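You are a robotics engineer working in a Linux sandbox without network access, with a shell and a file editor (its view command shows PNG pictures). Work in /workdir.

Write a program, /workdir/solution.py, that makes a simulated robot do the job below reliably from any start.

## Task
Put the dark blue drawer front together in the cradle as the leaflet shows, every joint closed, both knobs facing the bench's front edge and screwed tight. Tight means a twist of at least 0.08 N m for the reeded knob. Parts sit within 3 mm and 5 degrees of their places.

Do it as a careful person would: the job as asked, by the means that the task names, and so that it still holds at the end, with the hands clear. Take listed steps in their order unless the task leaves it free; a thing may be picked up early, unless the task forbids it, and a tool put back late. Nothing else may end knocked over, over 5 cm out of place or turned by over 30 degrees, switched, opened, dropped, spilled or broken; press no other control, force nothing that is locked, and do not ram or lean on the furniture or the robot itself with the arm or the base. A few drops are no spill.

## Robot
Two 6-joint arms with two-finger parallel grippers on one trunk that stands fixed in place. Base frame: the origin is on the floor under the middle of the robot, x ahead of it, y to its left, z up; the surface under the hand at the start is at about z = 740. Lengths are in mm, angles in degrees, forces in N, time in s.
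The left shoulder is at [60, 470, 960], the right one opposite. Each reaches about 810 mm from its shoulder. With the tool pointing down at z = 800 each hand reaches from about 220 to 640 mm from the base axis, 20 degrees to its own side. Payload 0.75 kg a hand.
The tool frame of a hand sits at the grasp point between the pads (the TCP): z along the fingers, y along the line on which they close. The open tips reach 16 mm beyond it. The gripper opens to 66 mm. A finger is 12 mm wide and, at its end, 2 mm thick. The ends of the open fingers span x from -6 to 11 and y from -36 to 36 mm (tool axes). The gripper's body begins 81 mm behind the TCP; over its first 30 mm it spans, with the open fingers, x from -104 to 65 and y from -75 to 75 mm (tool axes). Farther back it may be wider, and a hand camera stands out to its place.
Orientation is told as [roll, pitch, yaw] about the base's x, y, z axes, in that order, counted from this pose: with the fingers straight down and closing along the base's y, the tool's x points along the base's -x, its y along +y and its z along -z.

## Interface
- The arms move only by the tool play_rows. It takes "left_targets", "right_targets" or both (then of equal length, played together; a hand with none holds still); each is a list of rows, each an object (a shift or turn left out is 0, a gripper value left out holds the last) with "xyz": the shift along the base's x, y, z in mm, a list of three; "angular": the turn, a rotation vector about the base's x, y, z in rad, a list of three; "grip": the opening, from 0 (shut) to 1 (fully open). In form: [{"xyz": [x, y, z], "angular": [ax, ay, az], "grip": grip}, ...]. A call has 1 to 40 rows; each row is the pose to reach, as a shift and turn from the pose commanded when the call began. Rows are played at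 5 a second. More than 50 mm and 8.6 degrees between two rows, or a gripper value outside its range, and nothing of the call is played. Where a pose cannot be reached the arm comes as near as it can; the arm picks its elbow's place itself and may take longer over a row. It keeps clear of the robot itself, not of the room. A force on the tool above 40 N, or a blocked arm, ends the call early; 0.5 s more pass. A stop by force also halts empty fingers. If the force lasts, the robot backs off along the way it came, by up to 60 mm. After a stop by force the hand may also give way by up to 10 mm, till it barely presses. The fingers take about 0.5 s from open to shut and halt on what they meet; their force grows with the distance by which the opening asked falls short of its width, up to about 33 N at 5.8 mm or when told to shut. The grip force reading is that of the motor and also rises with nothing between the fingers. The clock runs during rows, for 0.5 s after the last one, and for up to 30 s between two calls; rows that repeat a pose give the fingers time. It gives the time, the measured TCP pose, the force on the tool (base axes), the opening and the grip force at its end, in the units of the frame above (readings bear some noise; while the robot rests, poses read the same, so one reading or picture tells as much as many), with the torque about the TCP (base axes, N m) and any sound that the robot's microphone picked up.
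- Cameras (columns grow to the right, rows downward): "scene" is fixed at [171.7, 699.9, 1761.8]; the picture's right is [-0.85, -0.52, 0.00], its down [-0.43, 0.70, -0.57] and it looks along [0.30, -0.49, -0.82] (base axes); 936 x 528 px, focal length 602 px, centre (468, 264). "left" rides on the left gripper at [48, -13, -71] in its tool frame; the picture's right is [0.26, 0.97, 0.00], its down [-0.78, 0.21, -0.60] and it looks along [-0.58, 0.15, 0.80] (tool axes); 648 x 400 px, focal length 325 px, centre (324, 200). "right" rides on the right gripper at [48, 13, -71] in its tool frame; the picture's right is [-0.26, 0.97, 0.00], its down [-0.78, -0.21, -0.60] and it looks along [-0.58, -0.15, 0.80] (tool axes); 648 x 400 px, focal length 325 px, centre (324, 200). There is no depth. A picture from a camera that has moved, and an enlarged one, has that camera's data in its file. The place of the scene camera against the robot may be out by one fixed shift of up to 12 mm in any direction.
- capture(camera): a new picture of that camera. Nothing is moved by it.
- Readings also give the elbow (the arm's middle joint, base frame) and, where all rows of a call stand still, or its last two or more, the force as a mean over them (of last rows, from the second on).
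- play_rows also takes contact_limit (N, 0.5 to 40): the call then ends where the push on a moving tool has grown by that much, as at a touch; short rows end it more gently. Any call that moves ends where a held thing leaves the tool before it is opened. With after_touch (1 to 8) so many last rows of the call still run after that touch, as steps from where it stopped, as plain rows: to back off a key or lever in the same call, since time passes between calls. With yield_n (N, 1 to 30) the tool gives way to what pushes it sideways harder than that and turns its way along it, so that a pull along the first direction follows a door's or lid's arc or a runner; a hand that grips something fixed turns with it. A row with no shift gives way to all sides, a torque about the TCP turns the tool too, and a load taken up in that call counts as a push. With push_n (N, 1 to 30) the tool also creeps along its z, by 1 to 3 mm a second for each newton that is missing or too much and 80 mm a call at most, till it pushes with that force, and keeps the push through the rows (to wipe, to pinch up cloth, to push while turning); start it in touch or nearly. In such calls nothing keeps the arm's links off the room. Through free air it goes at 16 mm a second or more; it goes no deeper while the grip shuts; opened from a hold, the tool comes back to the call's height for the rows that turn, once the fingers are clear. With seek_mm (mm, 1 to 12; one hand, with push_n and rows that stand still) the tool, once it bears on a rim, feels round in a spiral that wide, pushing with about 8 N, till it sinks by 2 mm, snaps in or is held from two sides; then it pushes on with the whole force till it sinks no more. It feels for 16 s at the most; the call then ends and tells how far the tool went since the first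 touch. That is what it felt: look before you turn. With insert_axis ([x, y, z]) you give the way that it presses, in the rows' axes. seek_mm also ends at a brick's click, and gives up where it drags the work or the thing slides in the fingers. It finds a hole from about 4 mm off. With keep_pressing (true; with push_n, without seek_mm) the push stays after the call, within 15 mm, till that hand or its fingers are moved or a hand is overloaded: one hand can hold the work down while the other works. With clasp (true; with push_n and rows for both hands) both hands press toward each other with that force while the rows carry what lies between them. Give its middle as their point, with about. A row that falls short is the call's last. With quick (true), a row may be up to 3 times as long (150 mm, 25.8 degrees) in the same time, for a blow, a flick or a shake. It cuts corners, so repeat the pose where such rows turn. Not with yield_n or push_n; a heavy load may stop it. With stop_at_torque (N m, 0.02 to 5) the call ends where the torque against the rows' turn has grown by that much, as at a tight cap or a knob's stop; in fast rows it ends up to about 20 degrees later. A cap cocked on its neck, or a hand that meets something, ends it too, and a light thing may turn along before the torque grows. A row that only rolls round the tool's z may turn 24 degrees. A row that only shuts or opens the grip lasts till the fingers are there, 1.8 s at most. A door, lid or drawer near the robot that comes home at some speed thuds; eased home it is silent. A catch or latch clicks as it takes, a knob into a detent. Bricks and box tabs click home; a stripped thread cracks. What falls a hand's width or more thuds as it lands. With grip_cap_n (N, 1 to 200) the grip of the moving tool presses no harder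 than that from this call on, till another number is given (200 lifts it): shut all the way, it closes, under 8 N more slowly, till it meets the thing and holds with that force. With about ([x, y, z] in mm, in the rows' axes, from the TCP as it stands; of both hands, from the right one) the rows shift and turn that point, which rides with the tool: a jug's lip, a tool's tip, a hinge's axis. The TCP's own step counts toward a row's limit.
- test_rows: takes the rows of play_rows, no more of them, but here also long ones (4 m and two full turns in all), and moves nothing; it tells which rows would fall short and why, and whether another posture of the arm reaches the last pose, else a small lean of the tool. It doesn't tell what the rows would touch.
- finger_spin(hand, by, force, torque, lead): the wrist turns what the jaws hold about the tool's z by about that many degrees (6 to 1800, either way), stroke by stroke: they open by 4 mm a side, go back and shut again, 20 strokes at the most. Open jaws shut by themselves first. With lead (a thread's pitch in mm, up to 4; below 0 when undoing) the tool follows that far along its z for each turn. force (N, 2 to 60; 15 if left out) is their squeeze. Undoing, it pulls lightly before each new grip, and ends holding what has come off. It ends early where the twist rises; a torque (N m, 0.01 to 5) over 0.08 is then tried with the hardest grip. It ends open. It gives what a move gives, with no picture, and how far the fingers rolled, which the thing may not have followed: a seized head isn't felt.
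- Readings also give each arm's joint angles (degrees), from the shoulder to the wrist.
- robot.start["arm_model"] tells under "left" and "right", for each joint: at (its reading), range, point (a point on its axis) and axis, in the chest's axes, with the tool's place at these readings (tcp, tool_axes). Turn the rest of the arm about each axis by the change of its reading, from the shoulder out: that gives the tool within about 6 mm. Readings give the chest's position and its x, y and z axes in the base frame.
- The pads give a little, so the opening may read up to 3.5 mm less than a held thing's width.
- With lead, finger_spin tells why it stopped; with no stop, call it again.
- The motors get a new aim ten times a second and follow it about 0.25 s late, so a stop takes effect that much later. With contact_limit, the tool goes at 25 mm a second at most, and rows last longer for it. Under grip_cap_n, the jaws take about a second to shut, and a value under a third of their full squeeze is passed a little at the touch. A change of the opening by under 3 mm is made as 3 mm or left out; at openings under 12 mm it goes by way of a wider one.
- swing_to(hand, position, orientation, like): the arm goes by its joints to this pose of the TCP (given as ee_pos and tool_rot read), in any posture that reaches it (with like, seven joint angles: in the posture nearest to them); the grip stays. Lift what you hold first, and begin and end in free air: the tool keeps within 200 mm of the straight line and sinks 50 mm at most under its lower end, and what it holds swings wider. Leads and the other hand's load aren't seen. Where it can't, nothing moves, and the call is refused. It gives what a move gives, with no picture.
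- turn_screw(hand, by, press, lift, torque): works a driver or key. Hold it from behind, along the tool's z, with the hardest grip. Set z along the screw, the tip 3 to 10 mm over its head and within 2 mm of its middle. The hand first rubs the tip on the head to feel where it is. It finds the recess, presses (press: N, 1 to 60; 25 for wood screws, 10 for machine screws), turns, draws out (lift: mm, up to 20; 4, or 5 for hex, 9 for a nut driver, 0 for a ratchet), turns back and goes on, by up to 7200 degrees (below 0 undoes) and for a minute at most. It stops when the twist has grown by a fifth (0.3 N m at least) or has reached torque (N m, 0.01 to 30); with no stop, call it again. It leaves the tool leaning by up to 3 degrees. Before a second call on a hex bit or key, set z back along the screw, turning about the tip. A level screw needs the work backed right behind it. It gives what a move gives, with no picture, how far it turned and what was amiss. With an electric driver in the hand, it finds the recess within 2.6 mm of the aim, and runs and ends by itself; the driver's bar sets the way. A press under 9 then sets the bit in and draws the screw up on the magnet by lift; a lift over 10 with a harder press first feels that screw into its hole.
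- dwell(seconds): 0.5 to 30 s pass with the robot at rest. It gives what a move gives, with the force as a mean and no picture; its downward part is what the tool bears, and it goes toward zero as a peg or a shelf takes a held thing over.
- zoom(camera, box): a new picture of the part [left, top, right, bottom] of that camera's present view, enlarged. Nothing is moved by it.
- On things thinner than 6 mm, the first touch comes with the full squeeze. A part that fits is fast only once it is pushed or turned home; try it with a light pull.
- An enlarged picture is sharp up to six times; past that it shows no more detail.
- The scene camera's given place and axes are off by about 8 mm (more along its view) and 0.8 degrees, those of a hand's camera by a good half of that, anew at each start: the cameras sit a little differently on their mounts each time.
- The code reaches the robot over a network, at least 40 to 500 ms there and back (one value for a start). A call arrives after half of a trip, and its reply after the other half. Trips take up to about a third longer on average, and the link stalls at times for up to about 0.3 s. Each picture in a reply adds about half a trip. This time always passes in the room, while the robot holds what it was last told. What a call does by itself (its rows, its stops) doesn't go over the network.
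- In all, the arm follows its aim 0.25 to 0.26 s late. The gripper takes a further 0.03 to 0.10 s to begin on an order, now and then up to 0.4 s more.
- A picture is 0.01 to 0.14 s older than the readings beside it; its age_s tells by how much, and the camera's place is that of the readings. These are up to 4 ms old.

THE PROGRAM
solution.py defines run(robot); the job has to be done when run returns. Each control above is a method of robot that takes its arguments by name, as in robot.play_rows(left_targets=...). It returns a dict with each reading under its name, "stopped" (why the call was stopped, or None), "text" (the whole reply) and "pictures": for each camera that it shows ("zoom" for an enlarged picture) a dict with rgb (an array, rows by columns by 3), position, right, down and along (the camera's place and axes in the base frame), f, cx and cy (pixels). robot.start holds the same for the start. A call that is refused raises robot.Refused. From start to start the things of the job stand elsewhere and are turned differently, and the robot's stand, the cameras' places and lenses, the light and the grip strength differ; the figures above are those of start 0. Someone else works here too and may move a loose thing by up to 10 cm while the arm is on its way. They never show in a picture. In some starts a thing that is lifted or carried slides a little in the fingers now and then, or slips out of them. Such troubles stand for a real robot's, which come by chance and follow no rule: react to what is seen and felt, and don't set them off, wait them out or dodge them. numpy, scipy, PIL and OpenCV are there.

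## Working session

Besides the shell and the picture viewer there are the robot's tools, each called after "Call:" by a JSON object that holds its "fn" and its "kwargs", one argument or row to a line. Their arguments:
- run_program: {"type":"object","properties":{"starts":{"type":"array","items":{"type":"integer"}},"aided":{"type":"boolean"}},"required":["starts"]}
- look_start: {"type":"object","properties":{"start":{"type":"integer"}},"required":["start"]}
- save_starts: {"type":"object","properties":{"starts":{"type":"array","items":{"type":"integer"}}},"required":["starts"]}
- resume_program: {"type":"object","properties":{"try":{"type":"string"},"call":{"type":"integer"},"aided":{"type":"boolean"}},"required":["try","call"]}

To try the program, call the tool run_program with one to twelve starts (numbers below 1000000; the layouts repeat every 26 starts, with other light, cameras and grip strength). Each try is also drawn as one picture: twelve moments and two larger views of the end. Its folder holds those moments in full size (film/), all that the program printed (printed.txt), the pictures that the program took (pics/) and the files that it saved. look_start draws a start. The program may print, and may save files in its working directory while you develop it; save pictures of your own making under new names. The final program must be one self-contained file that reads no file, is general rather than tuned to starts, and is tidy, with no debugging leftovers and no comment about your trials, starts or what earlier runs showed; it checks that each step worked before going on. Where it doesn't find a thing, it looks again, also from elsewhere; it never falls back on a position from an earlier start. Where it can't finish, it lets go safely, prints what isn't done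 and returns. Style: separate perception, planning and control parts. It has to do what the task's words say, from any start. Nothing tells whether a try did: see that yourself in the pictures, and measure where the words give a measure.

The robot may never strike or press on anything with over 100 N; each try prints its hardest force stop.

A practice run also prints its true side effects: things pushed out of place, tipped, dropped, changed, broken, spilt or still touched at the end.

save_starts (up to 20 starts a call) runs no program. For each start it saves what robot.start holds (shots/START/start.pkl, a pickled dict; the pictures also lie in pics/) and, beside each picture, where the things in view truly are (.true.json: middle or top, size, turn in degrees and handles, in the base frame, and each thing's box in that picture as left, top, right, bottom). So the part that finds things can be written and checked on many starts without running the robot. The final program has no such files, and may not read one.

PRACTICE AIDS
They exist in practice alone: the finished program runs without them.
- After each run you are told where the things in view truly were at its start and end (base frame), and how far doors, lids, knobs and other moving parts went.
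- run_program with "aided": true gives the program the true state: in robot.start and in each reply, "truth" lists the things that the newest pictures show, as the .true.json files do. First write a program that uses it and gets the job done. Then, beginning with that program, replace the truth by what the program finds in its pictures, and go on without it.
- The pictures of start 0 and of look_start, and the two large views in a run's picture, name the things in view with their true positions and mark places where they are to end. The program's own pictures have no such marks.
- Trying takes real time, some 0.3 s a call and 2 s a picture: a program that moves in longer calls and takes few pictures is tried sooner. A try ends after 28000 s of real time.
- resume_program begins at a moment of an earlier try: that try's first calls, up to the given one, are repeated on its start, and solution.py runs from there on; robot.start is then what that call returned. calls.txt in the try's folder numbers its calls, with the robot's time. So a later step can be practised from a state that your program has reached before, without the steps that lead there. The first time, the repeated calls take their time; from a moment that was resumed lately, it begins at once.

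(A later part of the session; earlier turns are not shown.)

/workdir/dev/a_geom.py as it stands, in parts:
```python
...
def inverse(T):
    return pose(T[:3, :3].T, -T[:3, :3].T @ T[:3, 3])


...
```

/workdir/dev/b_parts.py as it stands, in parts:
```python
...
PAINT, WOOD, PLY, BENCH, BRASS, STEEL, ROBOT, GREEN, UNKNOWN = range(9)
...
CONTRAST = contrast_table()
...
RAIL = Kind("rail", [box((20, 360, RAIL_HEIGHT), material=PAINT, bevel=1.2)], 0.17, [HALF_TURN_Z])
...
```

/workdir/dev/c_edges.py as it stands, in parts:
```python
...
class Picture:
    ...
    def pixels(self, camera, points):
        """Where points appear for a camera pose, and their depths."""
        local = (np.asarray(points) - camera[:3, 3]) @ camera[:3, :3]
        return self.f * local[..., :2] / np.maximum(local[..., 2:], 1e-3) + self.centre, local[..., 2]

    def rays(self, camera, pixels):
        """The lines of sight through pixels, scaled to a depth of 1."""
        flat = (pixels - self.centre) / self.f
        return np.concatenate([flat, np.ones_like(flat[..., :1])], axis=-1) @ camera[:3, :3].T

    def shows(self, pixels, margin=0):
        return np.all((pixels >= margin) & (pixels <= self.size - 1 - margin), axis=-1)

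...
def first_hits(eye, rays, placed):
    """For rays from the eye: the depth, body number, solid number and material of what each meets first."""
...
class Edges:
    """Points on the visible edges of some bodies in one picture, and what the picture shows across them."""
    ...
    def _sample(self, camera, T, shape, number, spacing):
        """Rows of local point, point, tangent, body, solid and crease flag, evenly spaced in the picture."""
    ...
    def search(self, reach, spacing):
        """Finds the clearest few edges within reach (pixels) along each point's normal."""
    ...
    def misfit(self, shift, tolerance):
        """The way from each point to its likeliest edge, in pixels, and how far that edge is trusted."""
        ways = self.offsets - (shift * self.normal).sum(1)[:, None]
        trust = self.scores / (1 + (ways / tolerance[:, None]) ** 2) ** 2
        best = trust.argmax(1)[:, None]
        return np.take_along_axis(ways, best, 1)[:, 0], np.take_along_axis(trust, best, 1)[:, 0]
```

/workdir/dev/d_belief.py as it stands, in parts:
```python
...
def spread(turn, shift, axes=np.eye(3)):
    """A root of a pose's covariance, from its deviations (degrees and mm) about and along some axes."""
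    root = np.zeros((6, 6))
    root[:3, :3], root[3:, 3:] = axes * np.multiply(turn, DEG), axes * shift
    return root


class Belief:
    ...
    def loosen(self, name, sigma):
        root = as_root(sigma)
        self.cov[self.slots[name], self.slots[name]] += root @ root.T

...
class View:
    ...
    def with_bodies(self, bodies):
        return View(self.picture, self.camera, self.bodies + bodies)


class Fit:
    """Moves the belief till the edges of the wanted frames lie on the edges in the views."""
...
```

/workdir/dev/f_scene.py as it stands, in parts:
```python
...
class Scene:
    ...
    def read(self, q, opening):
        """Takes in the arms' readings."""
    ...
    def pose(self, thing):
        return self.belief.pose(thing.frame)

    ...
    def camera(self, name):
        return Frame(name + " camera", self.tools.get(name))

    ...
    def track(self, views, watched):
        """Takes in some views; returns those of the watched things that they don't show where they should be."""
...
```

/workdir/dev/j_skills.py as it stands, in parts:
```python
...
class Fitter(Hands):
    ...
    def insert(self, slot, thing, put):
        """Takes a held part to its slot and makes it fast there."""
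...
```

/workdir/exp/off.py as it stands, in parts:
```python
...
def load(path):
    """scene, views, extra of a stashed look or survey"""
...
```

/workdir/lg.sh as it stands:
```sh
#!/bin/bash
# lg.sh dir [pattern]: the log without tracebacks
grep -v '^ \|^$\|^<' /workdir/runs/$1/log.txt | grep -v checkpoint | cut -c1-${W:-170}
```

View /tmp/a.png

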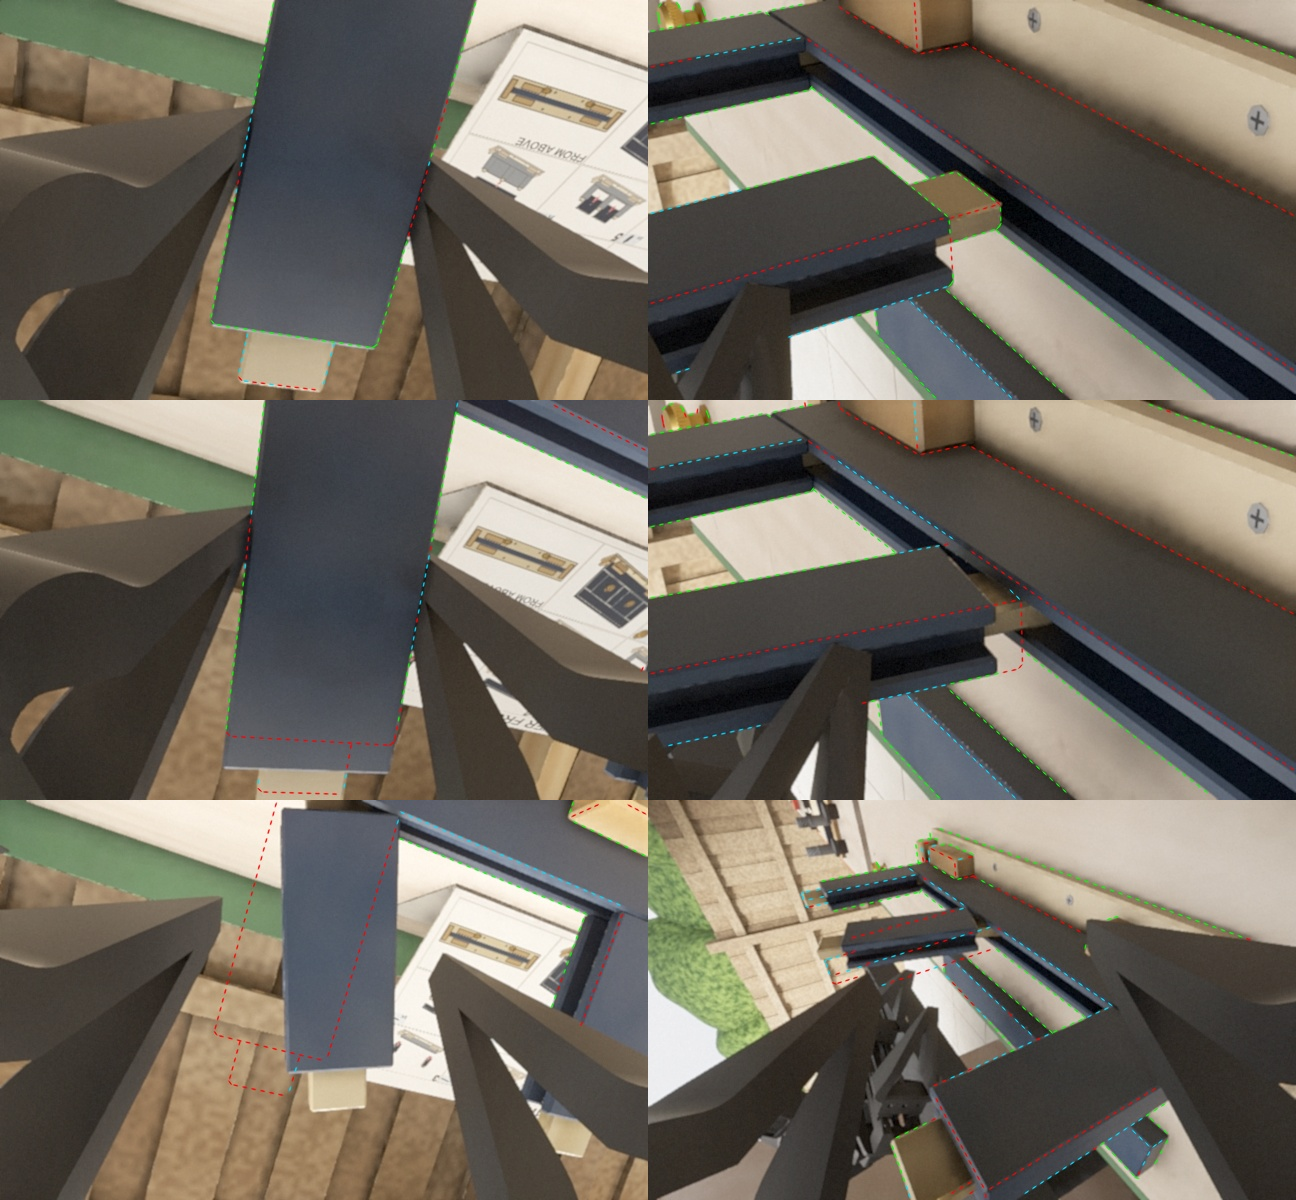

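```bash
cd /workdir; ./lg.sh 018_start1 | sed -n '/INSERT top rail/,$p' | cut -c1-120 | head -24; ./lg.sh 018_start1 | sed -n '/^\[231 /,/^\[242 /p' | cut -c1-120;  python3 - <<'E'
import cv2,numpy as np,glob
L=lambda s,a,b:[f for f in sorted(glob.glob('runs/018_start%d/look*.jpg'%s)) if a<=int(f[-8:-4])<=b]
fs=L(12,311,311)+L(1,350,358)[:1]+L(1,241,241); print(fs)
cv2.imwrite('/tmp/a.png',np.vstack([cv2.imread(f) for f in fs]))
E
```

```text
[337 515] INSERT top rail left cost 0.1 q [ 38.  36.  51.  11.  83. 128.]
[339 518]     look rail 7 d0.6/0.3 29/32 53/66 57/66   ERR [-0.9 -0.8 -1. ]
[343 523]     look rail 7 d0.3/0.1 97/106 125/146   ERR [-0.5 -0.9  1.2]
[343 523]     lift 31.8..32.8 aside 1.1 [-1.   0.3 32.3] rot [-0.2 -0.1 -0. ] F [10. -8. -1.]
[347 525]     look rail 7 d0.4/0.1 98/107 125/145   ERR [-0.9 -1.2  0.8]
[347 525]     lift 24.3..25.5 aside 0.8 [-0.6 -0.  24.9] rot [ 0.2  0.3 -0. ] F [-16.  12.  -6.]
[347 525]     lift 24.3..25.5 aside 0.8 [-0.6 -0.  24.9] rot [ 0.2  0.3 -0. ] F [-16.  12.  -6.]
[348 527]     lift 19.1..23.7 aside 3.5 [ 2.9 -1.1 21.4] rot [-0.7 -0.6 -0. ] F [ 14. -10.   9.]
[349 528]     lift 17.4..25.3 aside 4.5 [ 3.3 -1.2 21.3] rot [-1.2 -1.3  0.2] F [ 9. -6. 15.]
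[350 529]     lift 19.0..23.8 aside 2.2 [ 1.2 -1.1 21.4] rot [-0.7 -1.1 -0. ] F [-6.  2. 11.]
[352 529]     look rail 7 d0.4/0.7 83/92 122/143   ERR [-0.4 -0.6  0.9]
[352 529]     lift 20.7..21.2 aside 2.1 [ 0.6 -1.4 21. ] rot [-0.  -1.2  0.2] F [-6.  2. 11.]
[355 530]     look rail 7 d0.1/0.1 85/94 133/143   ERR [-0.5 -1.4  1.2]
[355 530]     lift 20.8..21.7 aside 2.2 [ 0.6 -1.3 21.3] rot [-0.1 -1.3  0.2] F [ 9. -6. -3.]
[359 533]     look rail 7 d0.3/0.1 91/99 139/151   ERR [-0.7 -0.5  0.9]
[359 533]     lift 24.6..25.3 aside 0.8 [ 0.6 -0.4 24.9] rot [-0.1 -0.1 -0. ] F [-14.  12.  -5.]
[359 533]     lift 24.6..25.3 aside 0.8 [ 0.6 -0.4 24.9] rot [-0.1 -0.1 -0. ] F [-14.  12.  -5.]
[360 534]     lift 16.7..16.8 aside 1.2 [ 0.7 -0.9 16.8] rot [-0.  -0.1  0. ] F [2. 0. 2.]
[361 536]     lift 9.1..9.2 aside 1.2 [ 1.  -0.7  9.2] rot [-0.  -0.1  0. ] F [ 3. -2.  3.]
[362 537]     lift 0.7..2.0 aside 1.7 [ 1.1 -0.4  1.4] rot [ 0.2 -0.1 -0.2] F [ 2. -3.  8.]
[364 537]     look rail 7 d4.4/0.8 82/88 77/105 42/43   ERR [ 0.5 -1.1  5.7]
[364 537]     lift 3.8..7.6 aside 1.9 [ 0.8 -1.   5.7] rot [-0.6 -0.7  0.1] F [ 2. -3.  8.]
[364 537]     lift 3.8..7.6 aside 1.9 [ 0.8 -1.   5.7] rot [-0.6 -0.7  0.1] F [ 2. -3.  8.]
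[367 539]     look rail 7 d4.6/2.2 85/90 140/143   ERR [-0.5 -0.9  0.7]
[231 357]     look panel 43 d0.2/0.6 167/201 102/109   ERR [-1.  -0.8 -0.4]
[231 357]     lift 139.1..139.7 aside 0.8 [ -0.5  -0.9 139.4] rot [ 0.3 -0.2 -0.1] F [-4. -6.  0.]
[234 359]     look panel 43 d0.1/0.1 173/204 104/107   ERR [-1.2 -1.2 -0.4]
[234 359]     lift 133.0..133.8 aside 0.2 [  0.   -0.3 133.4] rot [ 0.4 -0.1  0.1] F [-1.  3.  3.]
[234 359]     lift 133.0..133.8 aside 0.2 [  0.   -0.3 133.4] rot [ 0.4 -0.1  0.1] F [-1.  3.  3.]
[235 360]     lift 125.0..125.8 aside 1.6 [ -1.2   0.4 125.4] rot [0.4 0.1 0. ] F [2. 1. 3.]
[236 362]     lift 119.6..120.3 aside 2.1 [  1.   -1.5 120. ] rot [ 0.3 -0.3 -0.4] F [-0.  2.  5.]
[237 363]     lift 117.1..118.0 aside 2.8 [  1.1  -2.4 117.6] rot [ 0.4 -0.2 -0.5] F [0. 0. 5.]
[238 364]     lift 116.7..117.5 aside 2.9 [  1.1  -2.5 117.1] rot [ 0.3 -0.2 -0.5] F [ 1. -1.  5.]
[239 365]     lift 95.3..97.8 aside 10.8 [-3.2 -6.9 96.4] rot [ 1.   3.3 -2.2] F [ 0. -0.  4.]
[241 365]     look panel 43 d0.0/0.0 122/184 9/78 9/85 LOST  ERR [-1.5  0.6 -0.9]
[241 365]     lift 95.4..98.0 aside 11.0 [-3.6 -6.8 96.6] rot [ 1.   3.2 -2.1] F [ 0. -0.  4.]
[242 367] SETBACK Lost("the panel isn't where it should be") ['deliver', 'insert', 'enter', 'find', 'expect']
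['runs/018_start12/look0311.jpg', 'runs/018_start1/look0352.jpg', 'runs/018_start1/look0241.jpg']
```

View /tmp/a.png

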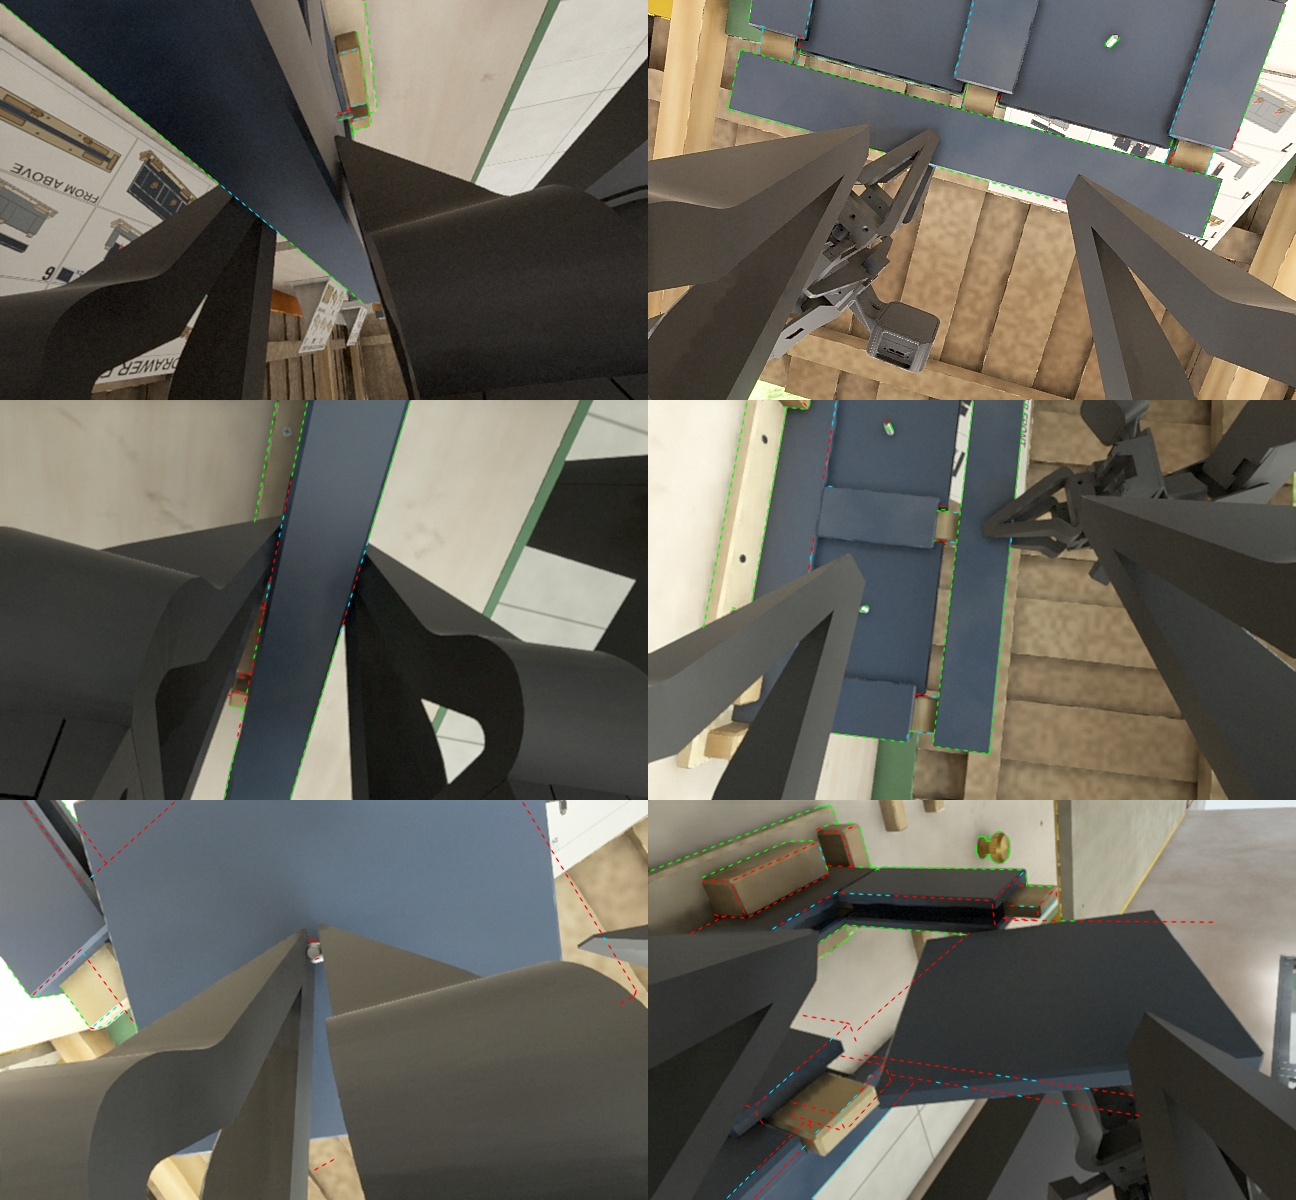

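```bash
cd /workdir; cat > exp/u1.py <<'E'
from off import *
def show(d,a,b):
    for f in sorted(glob.glob(f'/workdir/runs/{d}/look*.pkl')):
        n=int(f[-8:-4])
        if not a<=n<=b: continue
        S,V,X=load(f)
        if len(V)<2: continue
        ups=sorted([t for t in S.things if t.placed and t.family=='upright'],key=lambda t:-S.pose(t)[1,3])
        for t in ups: S.belief.loosen(t.name,spread(1.2,(0.7,1.2,0.5)))
        S.track(V,X)
        rail=[t for t in S.things if t.placed and t.kind is RAIL][0]; B=inverse(S.pose(rail))
        o=''
        for t,y in zip(ups,(157.5,0,-157.5)):
            T=B@S.pose(t); up=T[:3,2]*np.sign(T[2,2]); o+=' top%s foot%s |'%((T[:3,3]+70*up-(0,y,142.5)).round(1),(T[:3,3]-50*up-(0,y,22.5))[:2].round(1))
        T=B@S.pose(X[0]); print(n,o,(T[:3,3]-(0,0,145)).round(1))
show(sys.argv[1],int(sys.argv[2]),int(sys.argv[3]))
E
cd exp; python3 u1.py 018_start12 297 411; python3 u1.py 018_start1 339 430
```

```text
301  top[ 2.7 -1.  -0.7] foot[1.7 0.1] | top[ 1.8  0.1 -0.3] foot[ 0.6 -0.9] | top[0.7 0.7 0.1] foot[0.2 0.6] | [ 0.7  0.3 29.5]
306  top[ 1.8 -1.2 -0.9] foot[1.3 0.2] | top[1.  0.7 0.6] foot[0.4 0. ] | top[1.1 0.2 0.1] foot[0.1 1.5] | [ 0.6 -1.2 24.8]
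311  top[ 2.3 -1.5 -0.8] foot[ 0.7 -0.6] | top[ 1.7 -0.   0.8] foot[ 0.2 -0.2] | top[2.  1.7 0.1] foot[-0.1  0.9] | [ 1.7 -1.2 19.9]
314  top[ 2.5  0.3 -0.1] foot[ 0.7 -0.1] | top[ 2.1  0.  -0.2] foot[ 0.5 -0.1] | top[ 0.7 -0.1  0.3] foot[-0.1 -0.2] | [-3.1 -1.7 21.6]
319  top[ 2.4  0.4 -0.2] foot[0.7 0.2] | top[ 2.   0.8 -0.2] foot[ 0.6 -0.3] | top[0.9 0.2 0.3] foot[0.2 0.7] | [ 0.3  0.2 22. ]
322  top[ 2.5  0.3 -0.3] foot[0.6 0.1] | top[ 2.1  0.5 -0.2] foot[0.6 0.1] | top[1.1 0.1 0.3] foot[0.  0.7] | [-0.1 -0.5 22.8]
327  top[ 2.7  0.2 -0.2] foot[0.4 0.3] | top[ 2.5  0.5 -0. ] foot[0.3 0.6] | top[2.4 1.5 0.1] foot[-0.6 -0. ] | [ 1.   1.  19.6]
330  top[ 2.7 -0.2 -0.3] foot[0.5 0. ] | top[ 3.   0.1 -0.2] foot[0.3 0.4] | top[1.3 0.3 0.1] foot[-0.2 -0.1] | [-0.2 -0.2 22.3]
335  top[ 2.2 -0.6 -0.7] foot[ 0.7 -0.2] | top[ 2.7 -0.3 -0.2] foot[0.4 0.2] | top[ 0.6  0.3 -0.3] foot[0.4 0.9] | [-0.3  0.3 24.2]
341  top[ 3.  -0.1 -0.3] foot[ 0.5 -0.4] | top[ 2.8 -0.3 -0.2] foot[0.4 0.5] | top[ 0.4  0.7 -0.2] foot[0.5 1.2] | [-0.6 -0.1 24.4]
345  top[ 3.  -0.2 -0.3] foot[ 0.5 -0.3] | top[ 2.9  0.1 -0.2] foot[0.3 0.1] | top[ 0.4  0.7 -0.3] foot[0.5 1.2] | [-0.3  1.4 26.1]
352  top[ 3.  -0.  -0.3] foot[ 0.5 -0.3] | top[ 2.8  0.4 -0.2] foot[0.3 0.3] | top[2.1 0.6 0.1] foot[-0.5 -0.2] | [ 1.1 -0.9 23.5]
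357  top[ 3.4 -1.6 -0.1] foot[ 0.5 -0.5] | top[1.4 0.3 0.1] foot[0.7 1.6] | top[ 1.9  2.8 -0.2] foot[0.5 2.6] | [ 4.1 -0.5 19.5]
360  top[ 1.8  0.9 -0.4] foot[0.9 0. ] | top[ 4.5 -0.5 -0.1] foot[ 0.2 -0.2] | top[ 0.  -0.8  0.1] foot[ 0.1 -0.4] | [ 0.5  0.2 22.1]
364  top[ 2.   0.7 -0.4] foot[ 0.9 -0.1] | top[ 2.1 -0.  -0.2] foot[ 0.6 -0.5] | top[ 0.2 -0.5  0.2] foot[ 0.1 -0.3] | [ 0.5 -0.9 25. ]
367  top[ 2.2  1.  -0.4] foot[0.7 0.2] | top[ 2.3  0.3 -0.2] foot[ 0.5 -0.1] | top[ 0.6 -0.1  0.2] foot[0.1 0.2] | [ 0.3  1.6 25.7]
371  top[ 2.4  0.6 -0.3] foot[ 0.8 -0.2] | top[ 2.1  0.  -0.2] foot[ 0.6 -0.4] | top[ 0.5 -0.6  0.2] foot[0.1 0.1] | [-0.3 -0.8 23.7]
376  top[ 2.4  0.3 -0.2] foot[0.6 0.1] | top[ 3.3 -0.2 -0.2] foot[0.3 1. ] | top[0.9 0.6 0.1] foot[0.3 1. ] | [-1.2  2.  19.6]
379  top[ 3.  -0.1 -0.2] foot[ 0.6 -0.3] | top[ 2.2 -0.1 -0.2] foot[0.6 0.4] | top[1.8 0.2 0. ] foot[-0.6 -0.7] | [-2.4  3.1 20.8]
383  top[ 3.  -0.1 -0.3] foot[ 0.6 -0.3] | top[ 2.2  0.5 -0.2] foot[ 0.5 -0.3] | top[ 1.4 -0.   0.1] foot[-0.   0.4] | [ 0.7 -0.6 25.1]
388  top[ 2.9  0.2 -0.3] foot[0.5 0.1] | top[ 2.8  0.1 -0.2] foot[0.4 0.8] | top[1.5 0.4 0.1] foot[0.1 0.8] | [ 0.1  0.6 23.7]
393  top[ 2.6  0.2 -0.2] foot[0.6 0. ] | top[ 2.3  1.2 -0.3] foot[0.4 0.6] | top[1.3 0.8 0.1] foot[-0.   0.6] | [-0.4  0.  19.3]
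396  top[ 1.7  1.  -0.3] foot[0.9 0.4] | top[ 3.9  0.3 -0.2] foot[0.7 0.3] | top[-0.  -0.7  0. ] foot[ 0.2 -0.3] | [-4.  -0.1 23.6]
401  top[ 2.1  1.4 -0.4] foot[0.6 0.7] | top[ 2.1  1.2 -0.2] foot[0.7 0.7] | top[ 0.2 -0.2  0. ] foot[0.3 0.4] | [ 0.5  0.3 23.4]
406  top[ 2.1 -0.5 -0.2] foot[ 0.9 -0.4] | top[ 0.1  0.9 -0.2] foot[-0.8  0.8] | top[0.7 0.4 0. ] foot[0.1 0.2] | [ 2.7 -1.5 -0.7]
411  top[  -1.4 -315.9   -0.5] foot[  -0.5 -315.6] | top[-1.5 -1.7 -0.2] foot[-0.4 -1.4] | top[ -1.6 313.9  -0.2] foot[ -1.7 314.2] | [   0.    0. -145.]
343  top[2.  0.4 0.6] foot[0.4 0.1] | top[2.7 1.  0.5] foot[0.3 0.1] | top[ 1.7 -0.6  0.4] foot[0.3 0.1] | [-1.   0.9 32.2]
347  top[2.  0.4 0.6] foot[0.  0.1] | top[2.5 1.3 0.3] foot[0.5 0. ] | top[ 1.9 -0.4  0.4] foot[ 0.1 -0.6] | [-0.6  0.2 24.8]
352  top[2.1 0.3 0.5] foot[0.4 0.1] | top[3.8 2.7 0.3] foot[0.1 0.5] | top[ 1.2 -2.6  0.4] foot[ 0.2 -1.7] | [-6.6 -1.4 20.7]
355  top[2.2 0.3 0.6] foot[0.4 0.1] | top[2.7 0.2 0.3] foot[ 0.6 -0.3] | top[ 2.2 -1.1  0.4] foot[-0.  -0.9] | [ 0.6 -1.3 21.2]
359  top[1.9 0.3 0.6] foot[0.5 0.1] | top[2.6 0.5 0.3] foot[ 0.6 -0.2] | top[ 1.8 -1.   0.4] foot[ 0.1 -0.6] | [ 0.6 -0.3 24.9]
364  top[1.8 0.3 0.6] foot[0.7 0.1] | top[2.4 0.6 0.3] foot[ 0.8 -0.7] | top[ 1.7 -0.6  0.4] foot[ 0.2 -0.5] | [ 2.9 -1.   5.6]
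367  top[2.3 0.3 0.5] foot[0.4 0.1] | top[2.8 0.7 0.3] foot[ 0.5 -0.1] | top[ 1.9 -1.4  0.4] foot[ 0.3 -0.1] | [ 1.9 -2.7 23.7]
370  top[0.6 0.3 0.6] foot[-0.7  0.1] | top[3.3 1.5 0.5] foot[ 0.4 -0.7] | top[ 1.7 -1.1  0.3] foot[ 0.3 -0.3] | [-1.   0.1 23.4]
374  top[2.1 0.3 0.6] foot[-0.2  0.1] | top[2.5 0.5 0.3] foot[ 0.6 -0.2] | top[ 1.9 -0.6  0.3] foot[0.3 0.1] | [-0.6  0.1 23.4]
379  top[2.8 0.1 0.5] foot[-0.6  0.1] | top[2.8 1.1 0.3] foot[ 0.7 -0.6] | top[ 1.8 -1.2  0.3] foot[ 0.2 -0.6] | [-0.5  0.3 23.5]
384  top[2.3 0.3 0.5] foot[0.4 0.1] | top[2.1 1.6 0.3] foot[0.7 0.3] | top[ 1.3 -3.8  0.6] foot[ 0.1 -1.9] | [-8.2 -0.2 20.9]
387  top[2.4 0.3 0.5] foot[0.4 0.1] | top[3.9 1.6 0.5] foot[ 0.1 -0.6] | top[ 2.8 -2.1  0.3] foot[-0.1 -0.6] | [ 6.9 -1.7 32.9]
390  top[2.4 0.2 0.5] foot[-0.6  0.1] | top[2.5 0.5 0.3] foot[ 0.7 -0.6] | top[ 2.2 -1.6  0.2] foot[ 0.1 -0.6] | [-1.2  0.6 23.3]
395  top[3.8 0.2 0.5] foot[-0.3  0.1] | top[3.8 0.5 0.2] foot[ 0.4 -0.4] | top[ 2.2 -0.9  0.2] foot[ 0.2 -0.2] | [-0.9  1.  21.1]
398  top[ 2.6 -0.1  0.5] foot[-0.8  0.2] | top[2.9 0.7 0.2] foot[ 0.5 -0.7] | top[ 2.1 -1.5  0.2] foot[ 0.2 -0.5] | [-3.6  2.2 23.7]
402  top[2.4 0.1 0.5] foot[-0.8  0.1] | top[2.5 0.3 0.2] foot[ 0.8 -0.8] | top[ 2.4 -2.   0.3] foot[ 0.  -0.9] | [-0.4 -0.2 24.2]
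407  top[2.5 0.3 0.5] foot[0.4 0. ] | top[2.7 1.8 0.4] foot[ 0.6 -0.4] | top[ 2.2 -3.5  0.5] foot[-0.  -1.4] | [-5.8  0.5 21.3]
410  top[2.6 0.3 0.5] foot[0.4 0. ] | top[3.3 0.5 0.2] foot[ 0.6 -0.5] | top[ 2.3 -1.6  0.2] foot[ 0.1 -0.8] | [ 2.5  0.7 25.3]
415  top[2.6 0.2 0.5] foot[-0.4  0.1] | top[2.6 0.3 0. ] foot[ 0.6 -0.6] | top[ 2.4 -1.6  0.3] foot[ 0.1 -0.7] | [ 0.2  0.4 21.8]
419  top[2.6 0.3 0.5] foot[0.4 0. ] | top[2.2 2.2 0.2] foot[0.9 0. ] | top[ 0.9 -2.9  0.3] foot[ 0.5 -1.4] | [-7.4  0.1 21. ]
427  top[1.4 0.3 1.3] foot[-0.6 -1.1] | top[ 1.   0.7 -0.8] foot[0.3 0.3] | top[ 3.7 -1.5  0.8] foot[-0.4 -0.7] | [ 0.5 -1.1 32.1]
430  top[2.6 0.4 1. ] foot[-0.1 -1.3] | top[2.7 0.9 0.3] foot[0.4 0.3] | top[ 2.2 -1.3  0.3] foot[ 0.1 -0.9] | [ 0.8  0.2 23.3]
```

```bash
cd /workdir; ./lg.sh 018_start1 | sed -n '/^\[367 /,/^\[421 /p' | grep -B1 -A3 'lift 2[2-5]\.[0-9]..2[2-6]' | grep -v look | uniq | cut -c1-110 | head -50
```

```text
[367 539]     lift 22.8..24.6 aside 4.2 [ 1.7 -2.7 23.7] rot [-0.1 -2.9  0.1] F [ 0.  0. -7.]
[370 540]     lift 22.5..24.4 aside 1.4 [ 1.   0.1 23.4] rot [-0.3  0.1 -0.1] F [-15.  11.  -6.]
[374 542]     lift 22.0..24.7 aside 1.3 [-0.5 -0.2 23.3] rot [0.3 1.6 0.1] F [11. -8. -3.]
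[379 546]     lift 23.4..23.6 aside 0.9 [-0.5  0.3 23.5] rot [-0.   0.   0.1] F [-3.  4. -1.]
[380 547]     lift 19.1..23.1 aside 3.8 [ 3.4  0.2 21.1] rot [-0.6 -0.5  0.1] F [ 5. -4. 10.]
[381 548]     lift 18.2..23.4 aside 5.0 [ 4.4 -0.2 20.8] rot [-0.8 -0.6  0.1] F [ 5. -1. 12.]
[382 550]     lift 18.4..23.1 aside 5.0 [ 4.5  0.1 20.7] rot [-0.7 -0.9  0.1] F [ 12. -11.  20.]
--
[390 553]     lift 23.1..23.4 aside 1.1 [-0.8  0.6 23.3] rot [-0.   0.3 -0. ] F [ 2. -2.  3.]
[391 554]     lift 19.7..21.7 aside 2.0 [-1.6  0.8 20.7] rot [-0.3 -0.5  0.1] F [ 15. -12.   5.]
[392 556]     lift 19.3..22.1 aside 1.5 [-1.4  0.6 20.7] rot [-0.4 -0.7  0.1] F [ 4. -1. 12.]
[393 557]     lift 19.0..22.4 aside 1.6 [-1.8  0.7 20.7] rot [-0.5 -0.9 -0. ] F [ 11. -10.  20.]
--
[398 558]     lift 23.5..24.0 aside 4.0 [-3.5  2.2 23.7] rot [-0.  -0.7 -0. ] F [ 12. -10.  -3.]
[402 560]     lift 23.8..24.4 aside 0.6 [-0.2 -0.2 24.1] rot [-0.1 -0.1  0.1] F [-14.  11.  -4.]
[403 562]     lift 19.5..23.2 aside 4.2 [ 3.6  0.4 21.3] rot [-0.6 -0.5  0.1] F [ 13. -10.  14.]
[404 563]     lift 18.5..24.1 aside 5.7 [ 4.9  0.2 21.2] rot [-0.8 -0.8  0.1] F [ 7. -4. 14.]
[405 565]     lift 19.0..23.3 aside 4.6 [ 3.4  0.5 21.1] rot [-0.7 -0.8 -0.3] F [ 7. -7. 16.]
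--
[410 566]     lift 24.2..26.5 aside 4.0 [ 2.9  0.7 25.3] rot [-0.3 -1.2 -0.2] F [-5.  4. -7.]
[415 569]     lift 21.6..21.9 aside 0.5 [ 0.5  0.3 21.8] rot [-0.   0.1  0. ] F [ 18. -14.   1.]
--
[419 572]     lift 20.8..21.6 aside 0.7 [-0.2  0.2 21.2] rot [-0.  -1.5 -0.1] F [ 6. -6. 16.]
[420 573]     lift 24.3..25.1 aside 2.4 [-1.   2.3 24.7] rot [-0.  -1.7 -0.1] F [ 14. -11.  -1.]
[421 574] SETBACK Setback("the top rail won't go in") ['deliver', 'insert', 'enter']
```

```bash
cd /workdir; ls runs/018*/look*.pkl | wc -l; cat exp/l2.py; cat > exp/d1.py <<'E'
# gather edge profiles by material pair
from off import *
import random
old=Edges._classify
def cl(self,camera,placed,points,solid,crease):
    n=len(points); side=np.vstack([self.pixels-1.5*self.normal,self.pixels+3*self.normal])
    depth,body,part,material=first_hits(camera[:3,3],self.picture.rays(camera,side),placed)
    keep=old(self,camera,placed,points,solid,crease)
    self.meta=np.c_[material[:n],material[n:]%9,crease,np.minimum(depth[n:]-self.depth,999)][keep]
    return keep
Edges._classify=cl
fs=sorted(glob.glob('/workdir/runs/018*/look*.pkl')); random.seed(int(sys.argv[1])); fs=fs[int(sys.argv[1])::3]
out=[]
for f in fs:
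    try: S,V,X=load(f)
    except Exception as e: print(f,e); continue
    if S.track(V,X): continue
    for v in V:
        F=Fit(S.belief,[v.with_bodies(S.bodies())],[t.frame for t in S.things]); F._sample()
        for e in F.edges:
            e.search(4,9); w,t=e.misfit(np.zeros_like(e.pixels),np.full(len(e.pixels),1.5))
            steps=np.arange(-12,13); line=e.pixels[:,None]+steps[:,None]*e.normal[:,None]
            along=(e.normal[:,::-1]*(1,-1))[:,None]*2.0
            prof=sum(e.picture.read(line+k*along) for k in (-1,0,1))/3
            bodies=v.with_bodies(S.bodies()).bodies
            watched=np.array([bodies[b][0] is X[0].frame for b in e.body])
            good=np.zeros(len(t),bool)
            for b in np.unique(e.body):
                m=(e.body==b)&e.sure
                good[e.body==b]=m.sum()>8 and (t[m]>0.2).mean()>0.6
            ok=e.picture.shows(line,0).all(1)&good
            out.append((np.c_[e.meta,watched,e.picture.f/e.depth,t,np.full(len(t),int(f.split('start')[1].split('/')[0]))][ok],prof[ok].astype(np.float16)))
pickle.dump((np.vstack([o[0] for o in out]),np.vstack([o[1] for o in out])),open('/tmp/edges%s.pkl'%sys.argv[1],'wb'))
E
cd exp; time (python3 d1.py 0 & python3 d1.py 1; wait)
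```

```text
1059
import sys; sys.path.insert(0,'/workdir/exp')
from off import *
import __main__
thr=float(os.environ.get('THR',0.75))
for d in sys.argv[1:]:
    n=0; tot=[]
    for f in sorted(glob.glob(d+'/look*.pkl')) if os.path.isdir(d) else [d]:
        if int(f[-8:-4])>int(os.environ.get('MAX',9999)): break
        S,V,W=load(f); before={t:S.belief.values[t.name] for t in W}
        lost=S.track(V,W); n+=1
        for t in W:
            fit=S.fit(V,[t],False); sh,c=fit.support(t.frame); g=gap(before[t],S.belief.values[t.name]); tot.append(sh if c>8 else np.nan)
            if lost or (c>8 and sh<thr) or g[0]>3 or g[1]>3*DEG: print(f[-20:-4],t.name,'held' if t.holder else 'placed' if t.placed else 'loose','LOST'*bool(lost),'%.2f/%d d%.1f/%.1f'%(sh,c,g[0],g[1]/DEG),flush=True)
    print(d,n,'mean %.3f'%np.nanmean(tot),'few',np.isnan(tot).sum())
real	0m45.315s
user	1m23.048s
sys	0m1.875s
```

```bash
cd /workdir/exp; cat > d2.py <<'E'
import pickle,numpy as np
from scipy.optimize import minimize
np.set_printoptions(precision=2,suppress=True,linewidth=200)
D=[pickle.load(open('/tmp/edges%d.pkl'%k,'rb')) for k in (0,1)]
M=np.vstack([d[0] for d in D]); P=np.vstack([d[1] for d in D]).astype(np.float32)
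N='PAINT WOOD PLY BENCH BRASS STEEL ROBOT GREEN UNK'.split()
def feats(P):
    L=P[...,0]; return np.stack([np.log(L+0.06),P[...,1]/(L+0.06),P[...,2]/(L+0.06)],-1)
F=feats(P)
if __name__=='__main__':
  key=M[:,0]*100+M[:,1]*10+M[:,2]
  for k in np.unique(key):
    m=key==k
    if m.sum()<250: continue
    a=P[m,9]; b=P[m,15]; fa=F[m,9]; fb=F[m,15]; q=lambda x:np.percentile(x,(10,50,90))
    print('%-5s %-5s %d n%6d w%5d sup %.2f'%(N[int(k//100)],N[int(k//10%10)],k%10,m.sum(),M[m,4].sum(),(M[m,6]>0.2).mean()),'Lin',q(a[:,0]),'Lout',q(b[:,0]),'dlog',q(fb[:,0]-fa[:,0]),'dS',q(fb[:,1]-fa[:,1]),'dW',q(b[:,1]-a[:,1]))
E
python3 d2.py
```

```text
PAINT PAINT 0 n  3262 w 1949 sup 0.69 Lin [0.17 0.32 0.5 ] Lout [0.09 0.3  0.5 ] dlog [-0.71 -0.08  0.45] dS [-0.22  0.02  0.29] dW [-0.08  0.01  0.13]
PAINT PAINT 1 n 23537 w 7959 sup 0.51 Lin [0.16 0.27 0.49] Lout [0.19 0.32 0.5 ] dlog [-0.5   0.08  0.63] dS [-0.14  0.08  0.36] dW [-0.1   0.02  0.16]
PAINT WOOD  0 n  5651 w 3989 sup 0.80 Lin [0.16 0.29 0.49] Lout [0.16 0.48 0.84] dlog [-0.29  0.41  0.82] dS [0.31 0.61 0.87] dW [0.1  0.25 0.42]
PAINT PLY   0 n  4350 w 2228 sup 0.89 Lin [0.16 0.28 0.46] Lout [0.22 0.78 1.04] dlog [0.07 0.82 1.21] dS [0.12 0.35 0.64] dW [0.04 0.15 0.3 ]
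PAINT BENCH 0 n 36845 w20155 sup 0.96 Lin [0.15 0.28 0.46] Lout [0.45 0.89 1.11] dlog [0.48 0.92 1.4 ] dS [0.09 0.37 0.54] dW [0.01 0.13 0.23]
PAINT ROBOT 0 n  5437 w 4909 sup 0.74 Lin [0.08 0.19 0.44] Lout [0.02 0.14 0.97] dlog [-0.95 -0.14  1.  ] dS [0.14 0.32 0.52] dW [0.01 0.08 0.22]
PAINT GREEN 0 n  1280 w  675 sup 0.98 Lin [0.22 0.37 0.5 ] Lout [0.37 0.59 0.97] dlog [0.08 0.49 1.03] dS [0.2  0.41 0.52] dW [0.05 0.17 0.25]
PAINT UNK   0 n 16021 w13753 sup 0.94 Lin [0.19 0.33 0.77] Lout [0.29 0.68 1.17] dlog [-0.22  0.47  1.21] dS [0.17 0.6  0.81] dW [-0.03  0.26  0.54]
WOOD  PAINT 0 n  5195 w  730 sup 0.80 Lin [0.28 0.59 0.9 ] Lout [0.1  0.2  0.43] dlog [-1.34 -0.9  -0.02] dS [-0.65 -0.43 -0.14] dW [-0.34 -0.23 -0.09]
WOOD  WOOD  0 n  1774 w   19 sup 0.94 Lin [0.41 0.65 0.93] Lout [0.09 0.24 0.56] dlog [-1.47 -0.85 -0.15] dS [-0.1   0.15  0.33] dW [-0.18 -0.09  0.01]
WOOD  WOOD  1 n  9846 w 1139 sup 0.19 Lin [0.28 0.56 0.89] Lout [0.32 0.62 0.93] dlog [-0.22  0.02  0.55] dS [-0.18 -0.01  0.07] dW [-0.06 -0.    0.06]
WOOD  PLY   0 n  4249 w   23 sup 0.86 Lin [0.29 0.55 0.78] Lout [0.35 0.72 0.95] dlog [-0.2   0.23  0.64] dS [-0.38 -0.24 -0.12] dW [-0.21 -0.12 -0.04]
WOOD  BENCH 0 n  6747 w 1897 sup 0.93 Lin [0.36 0.62 0.93] Lout [0.45 0.91 1.09] dlog [-0.22  0.28  0.79] dS [-0.44 -0.28 -0.11] dW [-0.31 -0.19 -0.09]
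WOOD  ROBOT 0 n   398 w  321 sup 0.86 Lin [0.27 0.45 0.92] Lout [0.04 0.11 0.82] dlog [-1.73 -0.97  0.23] dS [-0.44 -0.26 -0.06] dW [-0.26 -0.15 -0.07]
WOOD  UNK   0 n  1950 w 1230 sup 0.86 Lin [0.4  0.7  1.08] Lout [0.31 0.57 1.03] dlog [-0.73 -0.2   0.57] dS [-0.38  0.05  0.32] dW [-0.28 -0.    0.16]
PLY   BENCH 0 n 10987 w    0 sup 0.94 Lin [0.43 0.69 0.97] Lout [0.38 0.75 0.93] dlog [-0.24 -0.01  0.26] dS [-0.22 -0.14 -0.07] dW [-0.16 -0.11 -0.06]
BRASS PAINT 0 n  1833 w 1799 sup 0.83 Lin [0.21 0.58 1.11] Lout [0.21 0.44 0.64] dlog [-0.9  -0.28  0.52] dS [-1.15 -0.82 -0.51] dW [-0.99 -0.53 -0.18]
BRASS BENCH 0 n  5859 w 4502 sup 0.92 Lin [0.28 0.45 0.62] Lout [0.49 0.75 0.96] dlog [0.03 0.43 0.89] dS [-0.86 -0.67 -0.39] dW [-0.45 -0.31 -0.19]
BRASS ROBOT 0 n  1037 w 1037 sup 0.42 Lin [0.04 0.15 0.55] Lout [0.08 0.15 0.49] dlog [-0.97  0.19  0.73] dS [-0.65 -0.42 -0.17] dW [-0.37 -0.1  -0.  ]
STEEL PAINT 0 n  1073 w  645 sup 0.77 Lin [0.29 0.6  1.06] Lout [0.19 0.29 0.51] dlog [-1.09 -0.57 -0.04] dS [-0.4  -0.24 -0.06] dW [-0.14 -0.04  0.07]
```

```bash
cd /workdir/exp; cat > d3.py <<'E'
from d2 import *
import sys; sys.path.insert(0,'.')
from off import CONTRAST
K=float(sys.argv[1]) if len(sys.argv)>1 else 0.08
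ch=(P[:,4:-2]-P[:,2:-4]); lev=(P[:,6:]+P[:,:-6])/2   # positions -9..9
L=lev[...,:1]+K; R=(ch-np.concatenate([0*L,lev[...,1:]/L],-1)*ch[...,:1])/L
def peaks(resp,thr):
    b,h,a=resp[:,:-2],resp[:,1:-1],resp[:,2:]; pk=(h>=b)&(h>a)&(h>thr); pos=np.arange(-8,9)+np.clip(0.5*(a-b)/np.maximum(2*h-a-b,1e-6),-.5,.5)
    return np.where(pk,h,0),pos
def stats(resp,thr,full,scale):
    s,pos=peaks(resp[...],thr); s=np.minimum(s/full,1)*s/np.maximum(s.max(1,keepdims=True),1e-6)
    tol=np.hypot(1.5,2*np.hypot(0.4,0.08*scale))[:,None]*0.6
    tr=s/(1+(pos/tol)**2)**2; t=tr.max(1); off=np.take_along_axis(pos,tr.argmax(1)[:,None],1)[:,0]
    fp=np.mean([((s/(1+((pos-o)/tol)**2)**2).max(1)>0.2).mean() for o in (-6,6)])
    return 'sup %.2f fp %.2f off %5.2f sd %.2f'%((t>0.2).mean(),fp,np.median(off[t>0.2]),np.std(off[t>0.2]))
key=M[:,0]*100+M[:,1]*10+M[:,2]
for k in np.unique(key):
    m=np.flatnonzero(key==k)
    if len(m)<250: continue
    i,o=int(k//100),int(k//10%10); name='%-5s %-5s %d'%(N[i],N[o],k%10)
    old=CONTRAST[i,o]; ro=ch[m]@old if old.any() else 1.2*np.hypot(ch[m,:,0],ch[m,:,1])
    if i==o or (i==1 and o==8):
        print(name,'old',stats(ro,0.035,0.12,M[m,5]),'| new',stats(np.hypot(0.6*R[m,:,0],R[m,:,1]),0.04,0.14,M[m,5])); continue
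    X1=R[m,8:11]; X0=np.concatenate([R[m,:5],R[m,14:]],1)
    def loss(w):
        z1=(X1@w[:3]).max(1)-w[3]; z0=(X0@w[:3]).max(1)-w[3]; return np.logaddexp(0,-z1).mean()+np.logaddexp(0,z0).mean()+1e-4*(w[:3]**2).sum()
    w=minimize(loss,np.r_[old*10,1],method='Powell').x; med=np.median((X1@w[:3]).max(1)); w=w[:3]/med*0.3
    print(name,'old',stats(ro,0.035,0.12,M[m,5]),'| new',stats(R[m]@w,0.04,0.14,M[m,5]),w)
E
python3 d3.py 0.08
```

```text
PAINT PAINT 0 old sup 0.62 fp 0.09 off  0.06 sd 0.49 | new sup 0.65 fp 0.10 off  0.08 sd 0.51
PAINT PAINT 1 old sup 0.36 fp 0.12 off -0.02 sd 0.62 | new sup 0.35 fp 0.13 off  0.06 sd 0.61
PAINT WOOD  0 old sup 0.75 fp 0.03 off -0.03 sd 0.37 | new sup 0.82 fp 0.02 off -0.13 sd 0.53 [0.12 1.02 0.23]
PAINT PLY   0 old sup 0.86 fp 0.02 off -0.08 sd 0.39 | new sup 0.88 fp 0.03 off -0.15 sd 0.41 [0.38 0.71 0.14]
PAINT BENCH 0 old sup 0.95 fp 0.02 off -0.01 sd 0.30 | new sup 0.95 fp 0.02 off -0.09 sd 0.31 [0.37 0.58 0.1 ]
PAINT ROBOT 0 old sup 0.66 fp 0.04 off  0.09 sd 0.41 | new sup 0.76 fp 0.04 off  0.03 sd 0.57 [0.16 2.07 0.37]
PAINT GREEN 0 old sup 0.95 fp 0.04 off -0.00 sd 0.29 | new sup 0.97 fp 0.01 off -0.01 sd 0.29 [0.33 0.46 0.81]
PAINT UNK   0 old sup 0.90 fp 0.02 off -0.04 sd 0.31 | new sup 0.92 fp 0.01 off -0.06 sd 0.38 [0.27 0.84 0.42]
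WOOD  PAINT 0 old sup 0.72 fp 0.02 off  0.09 sd 0.57 | new sup 0.79 fp 0.01 off  0.25 sd 0.57 [-0.34 -0.92 -0.21]
WOOD  WOOD  0 old sup 0.87 fp 0.07 off  0.19 sd 0.50 | new sup 0.86 fp 0.09 off  0.17 sd 0.50
WOOD  WOOD  1 old sup 0.09 fp 0.17 off -0.33 sd 0.72 | new sup 0.08 fp 0.16 off -0.29 sd 0.73
WOOD  PLY   0 old sup 0.78 fp 0.03 off -0.03 sd 0.50 | new sup 0.78 fp 0.04 off -0.03 sd 0.52 [ 0.13 -2.09  0.36]
WOOD  BENCH 0 old sup 0.88 fp 0.01 off  0.08 sd 0.43 | new sup 0.85 fp 0.02 off  0.07 sd 0.44 [-0.08 -1.82 -1.1 ]
WOOD  ROBOT 0 old sup 0.82 fp 0.03 off  0.20 sd 0.38 | new sup 0.82 fp 0.01 off  0.62 sd 0.48 [-0.41 -1.23 -0.27]
WOOD  UNK   0 old sup 0.76 fp 0.06 off  0.31 sd 0.48 | new sup 0.76 fp 0.06 off  0.29 sd 0.49
PLY   BENCH 0 old sup 0.89 fp 0.02 off  0.05 sd 0.40 | new sup 0.92 fp 0.02 off -0.06 sd 0.41 [-0.67 -3.47 -2.05]
BRASS PAINT 0 old sup 0.74 fp 0.04 off  0.03 sd 0.52 | new sup 0.73 fp 0.03 off -0.01 sd 0.59 [-0.06 -0.72 -0.64]
BRASS BENCH 0 old sup 0.88 fp 0.02 off -0.04 sd 0.44 | new sup 0.85 fp 0.04 off -0.10 sd 0.45 [-0.04 -0.97 -0.01]
BRASS ROBOT 0 old sup 0.33 fp 0.09 off  0.31 sd 0.61 | new sup 0.59 fp 0.10 off -0.04 sd 0.62 [ 0.04 -1.59  1.22]
STEEL PAINT 0 old sup 0.68 fp 0.04 off -0.03 sd 0.55 | new sup 0.78 fp 0.01 off  0.04 sd 0.57 [-0.36 -1.23 -0.35]
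```

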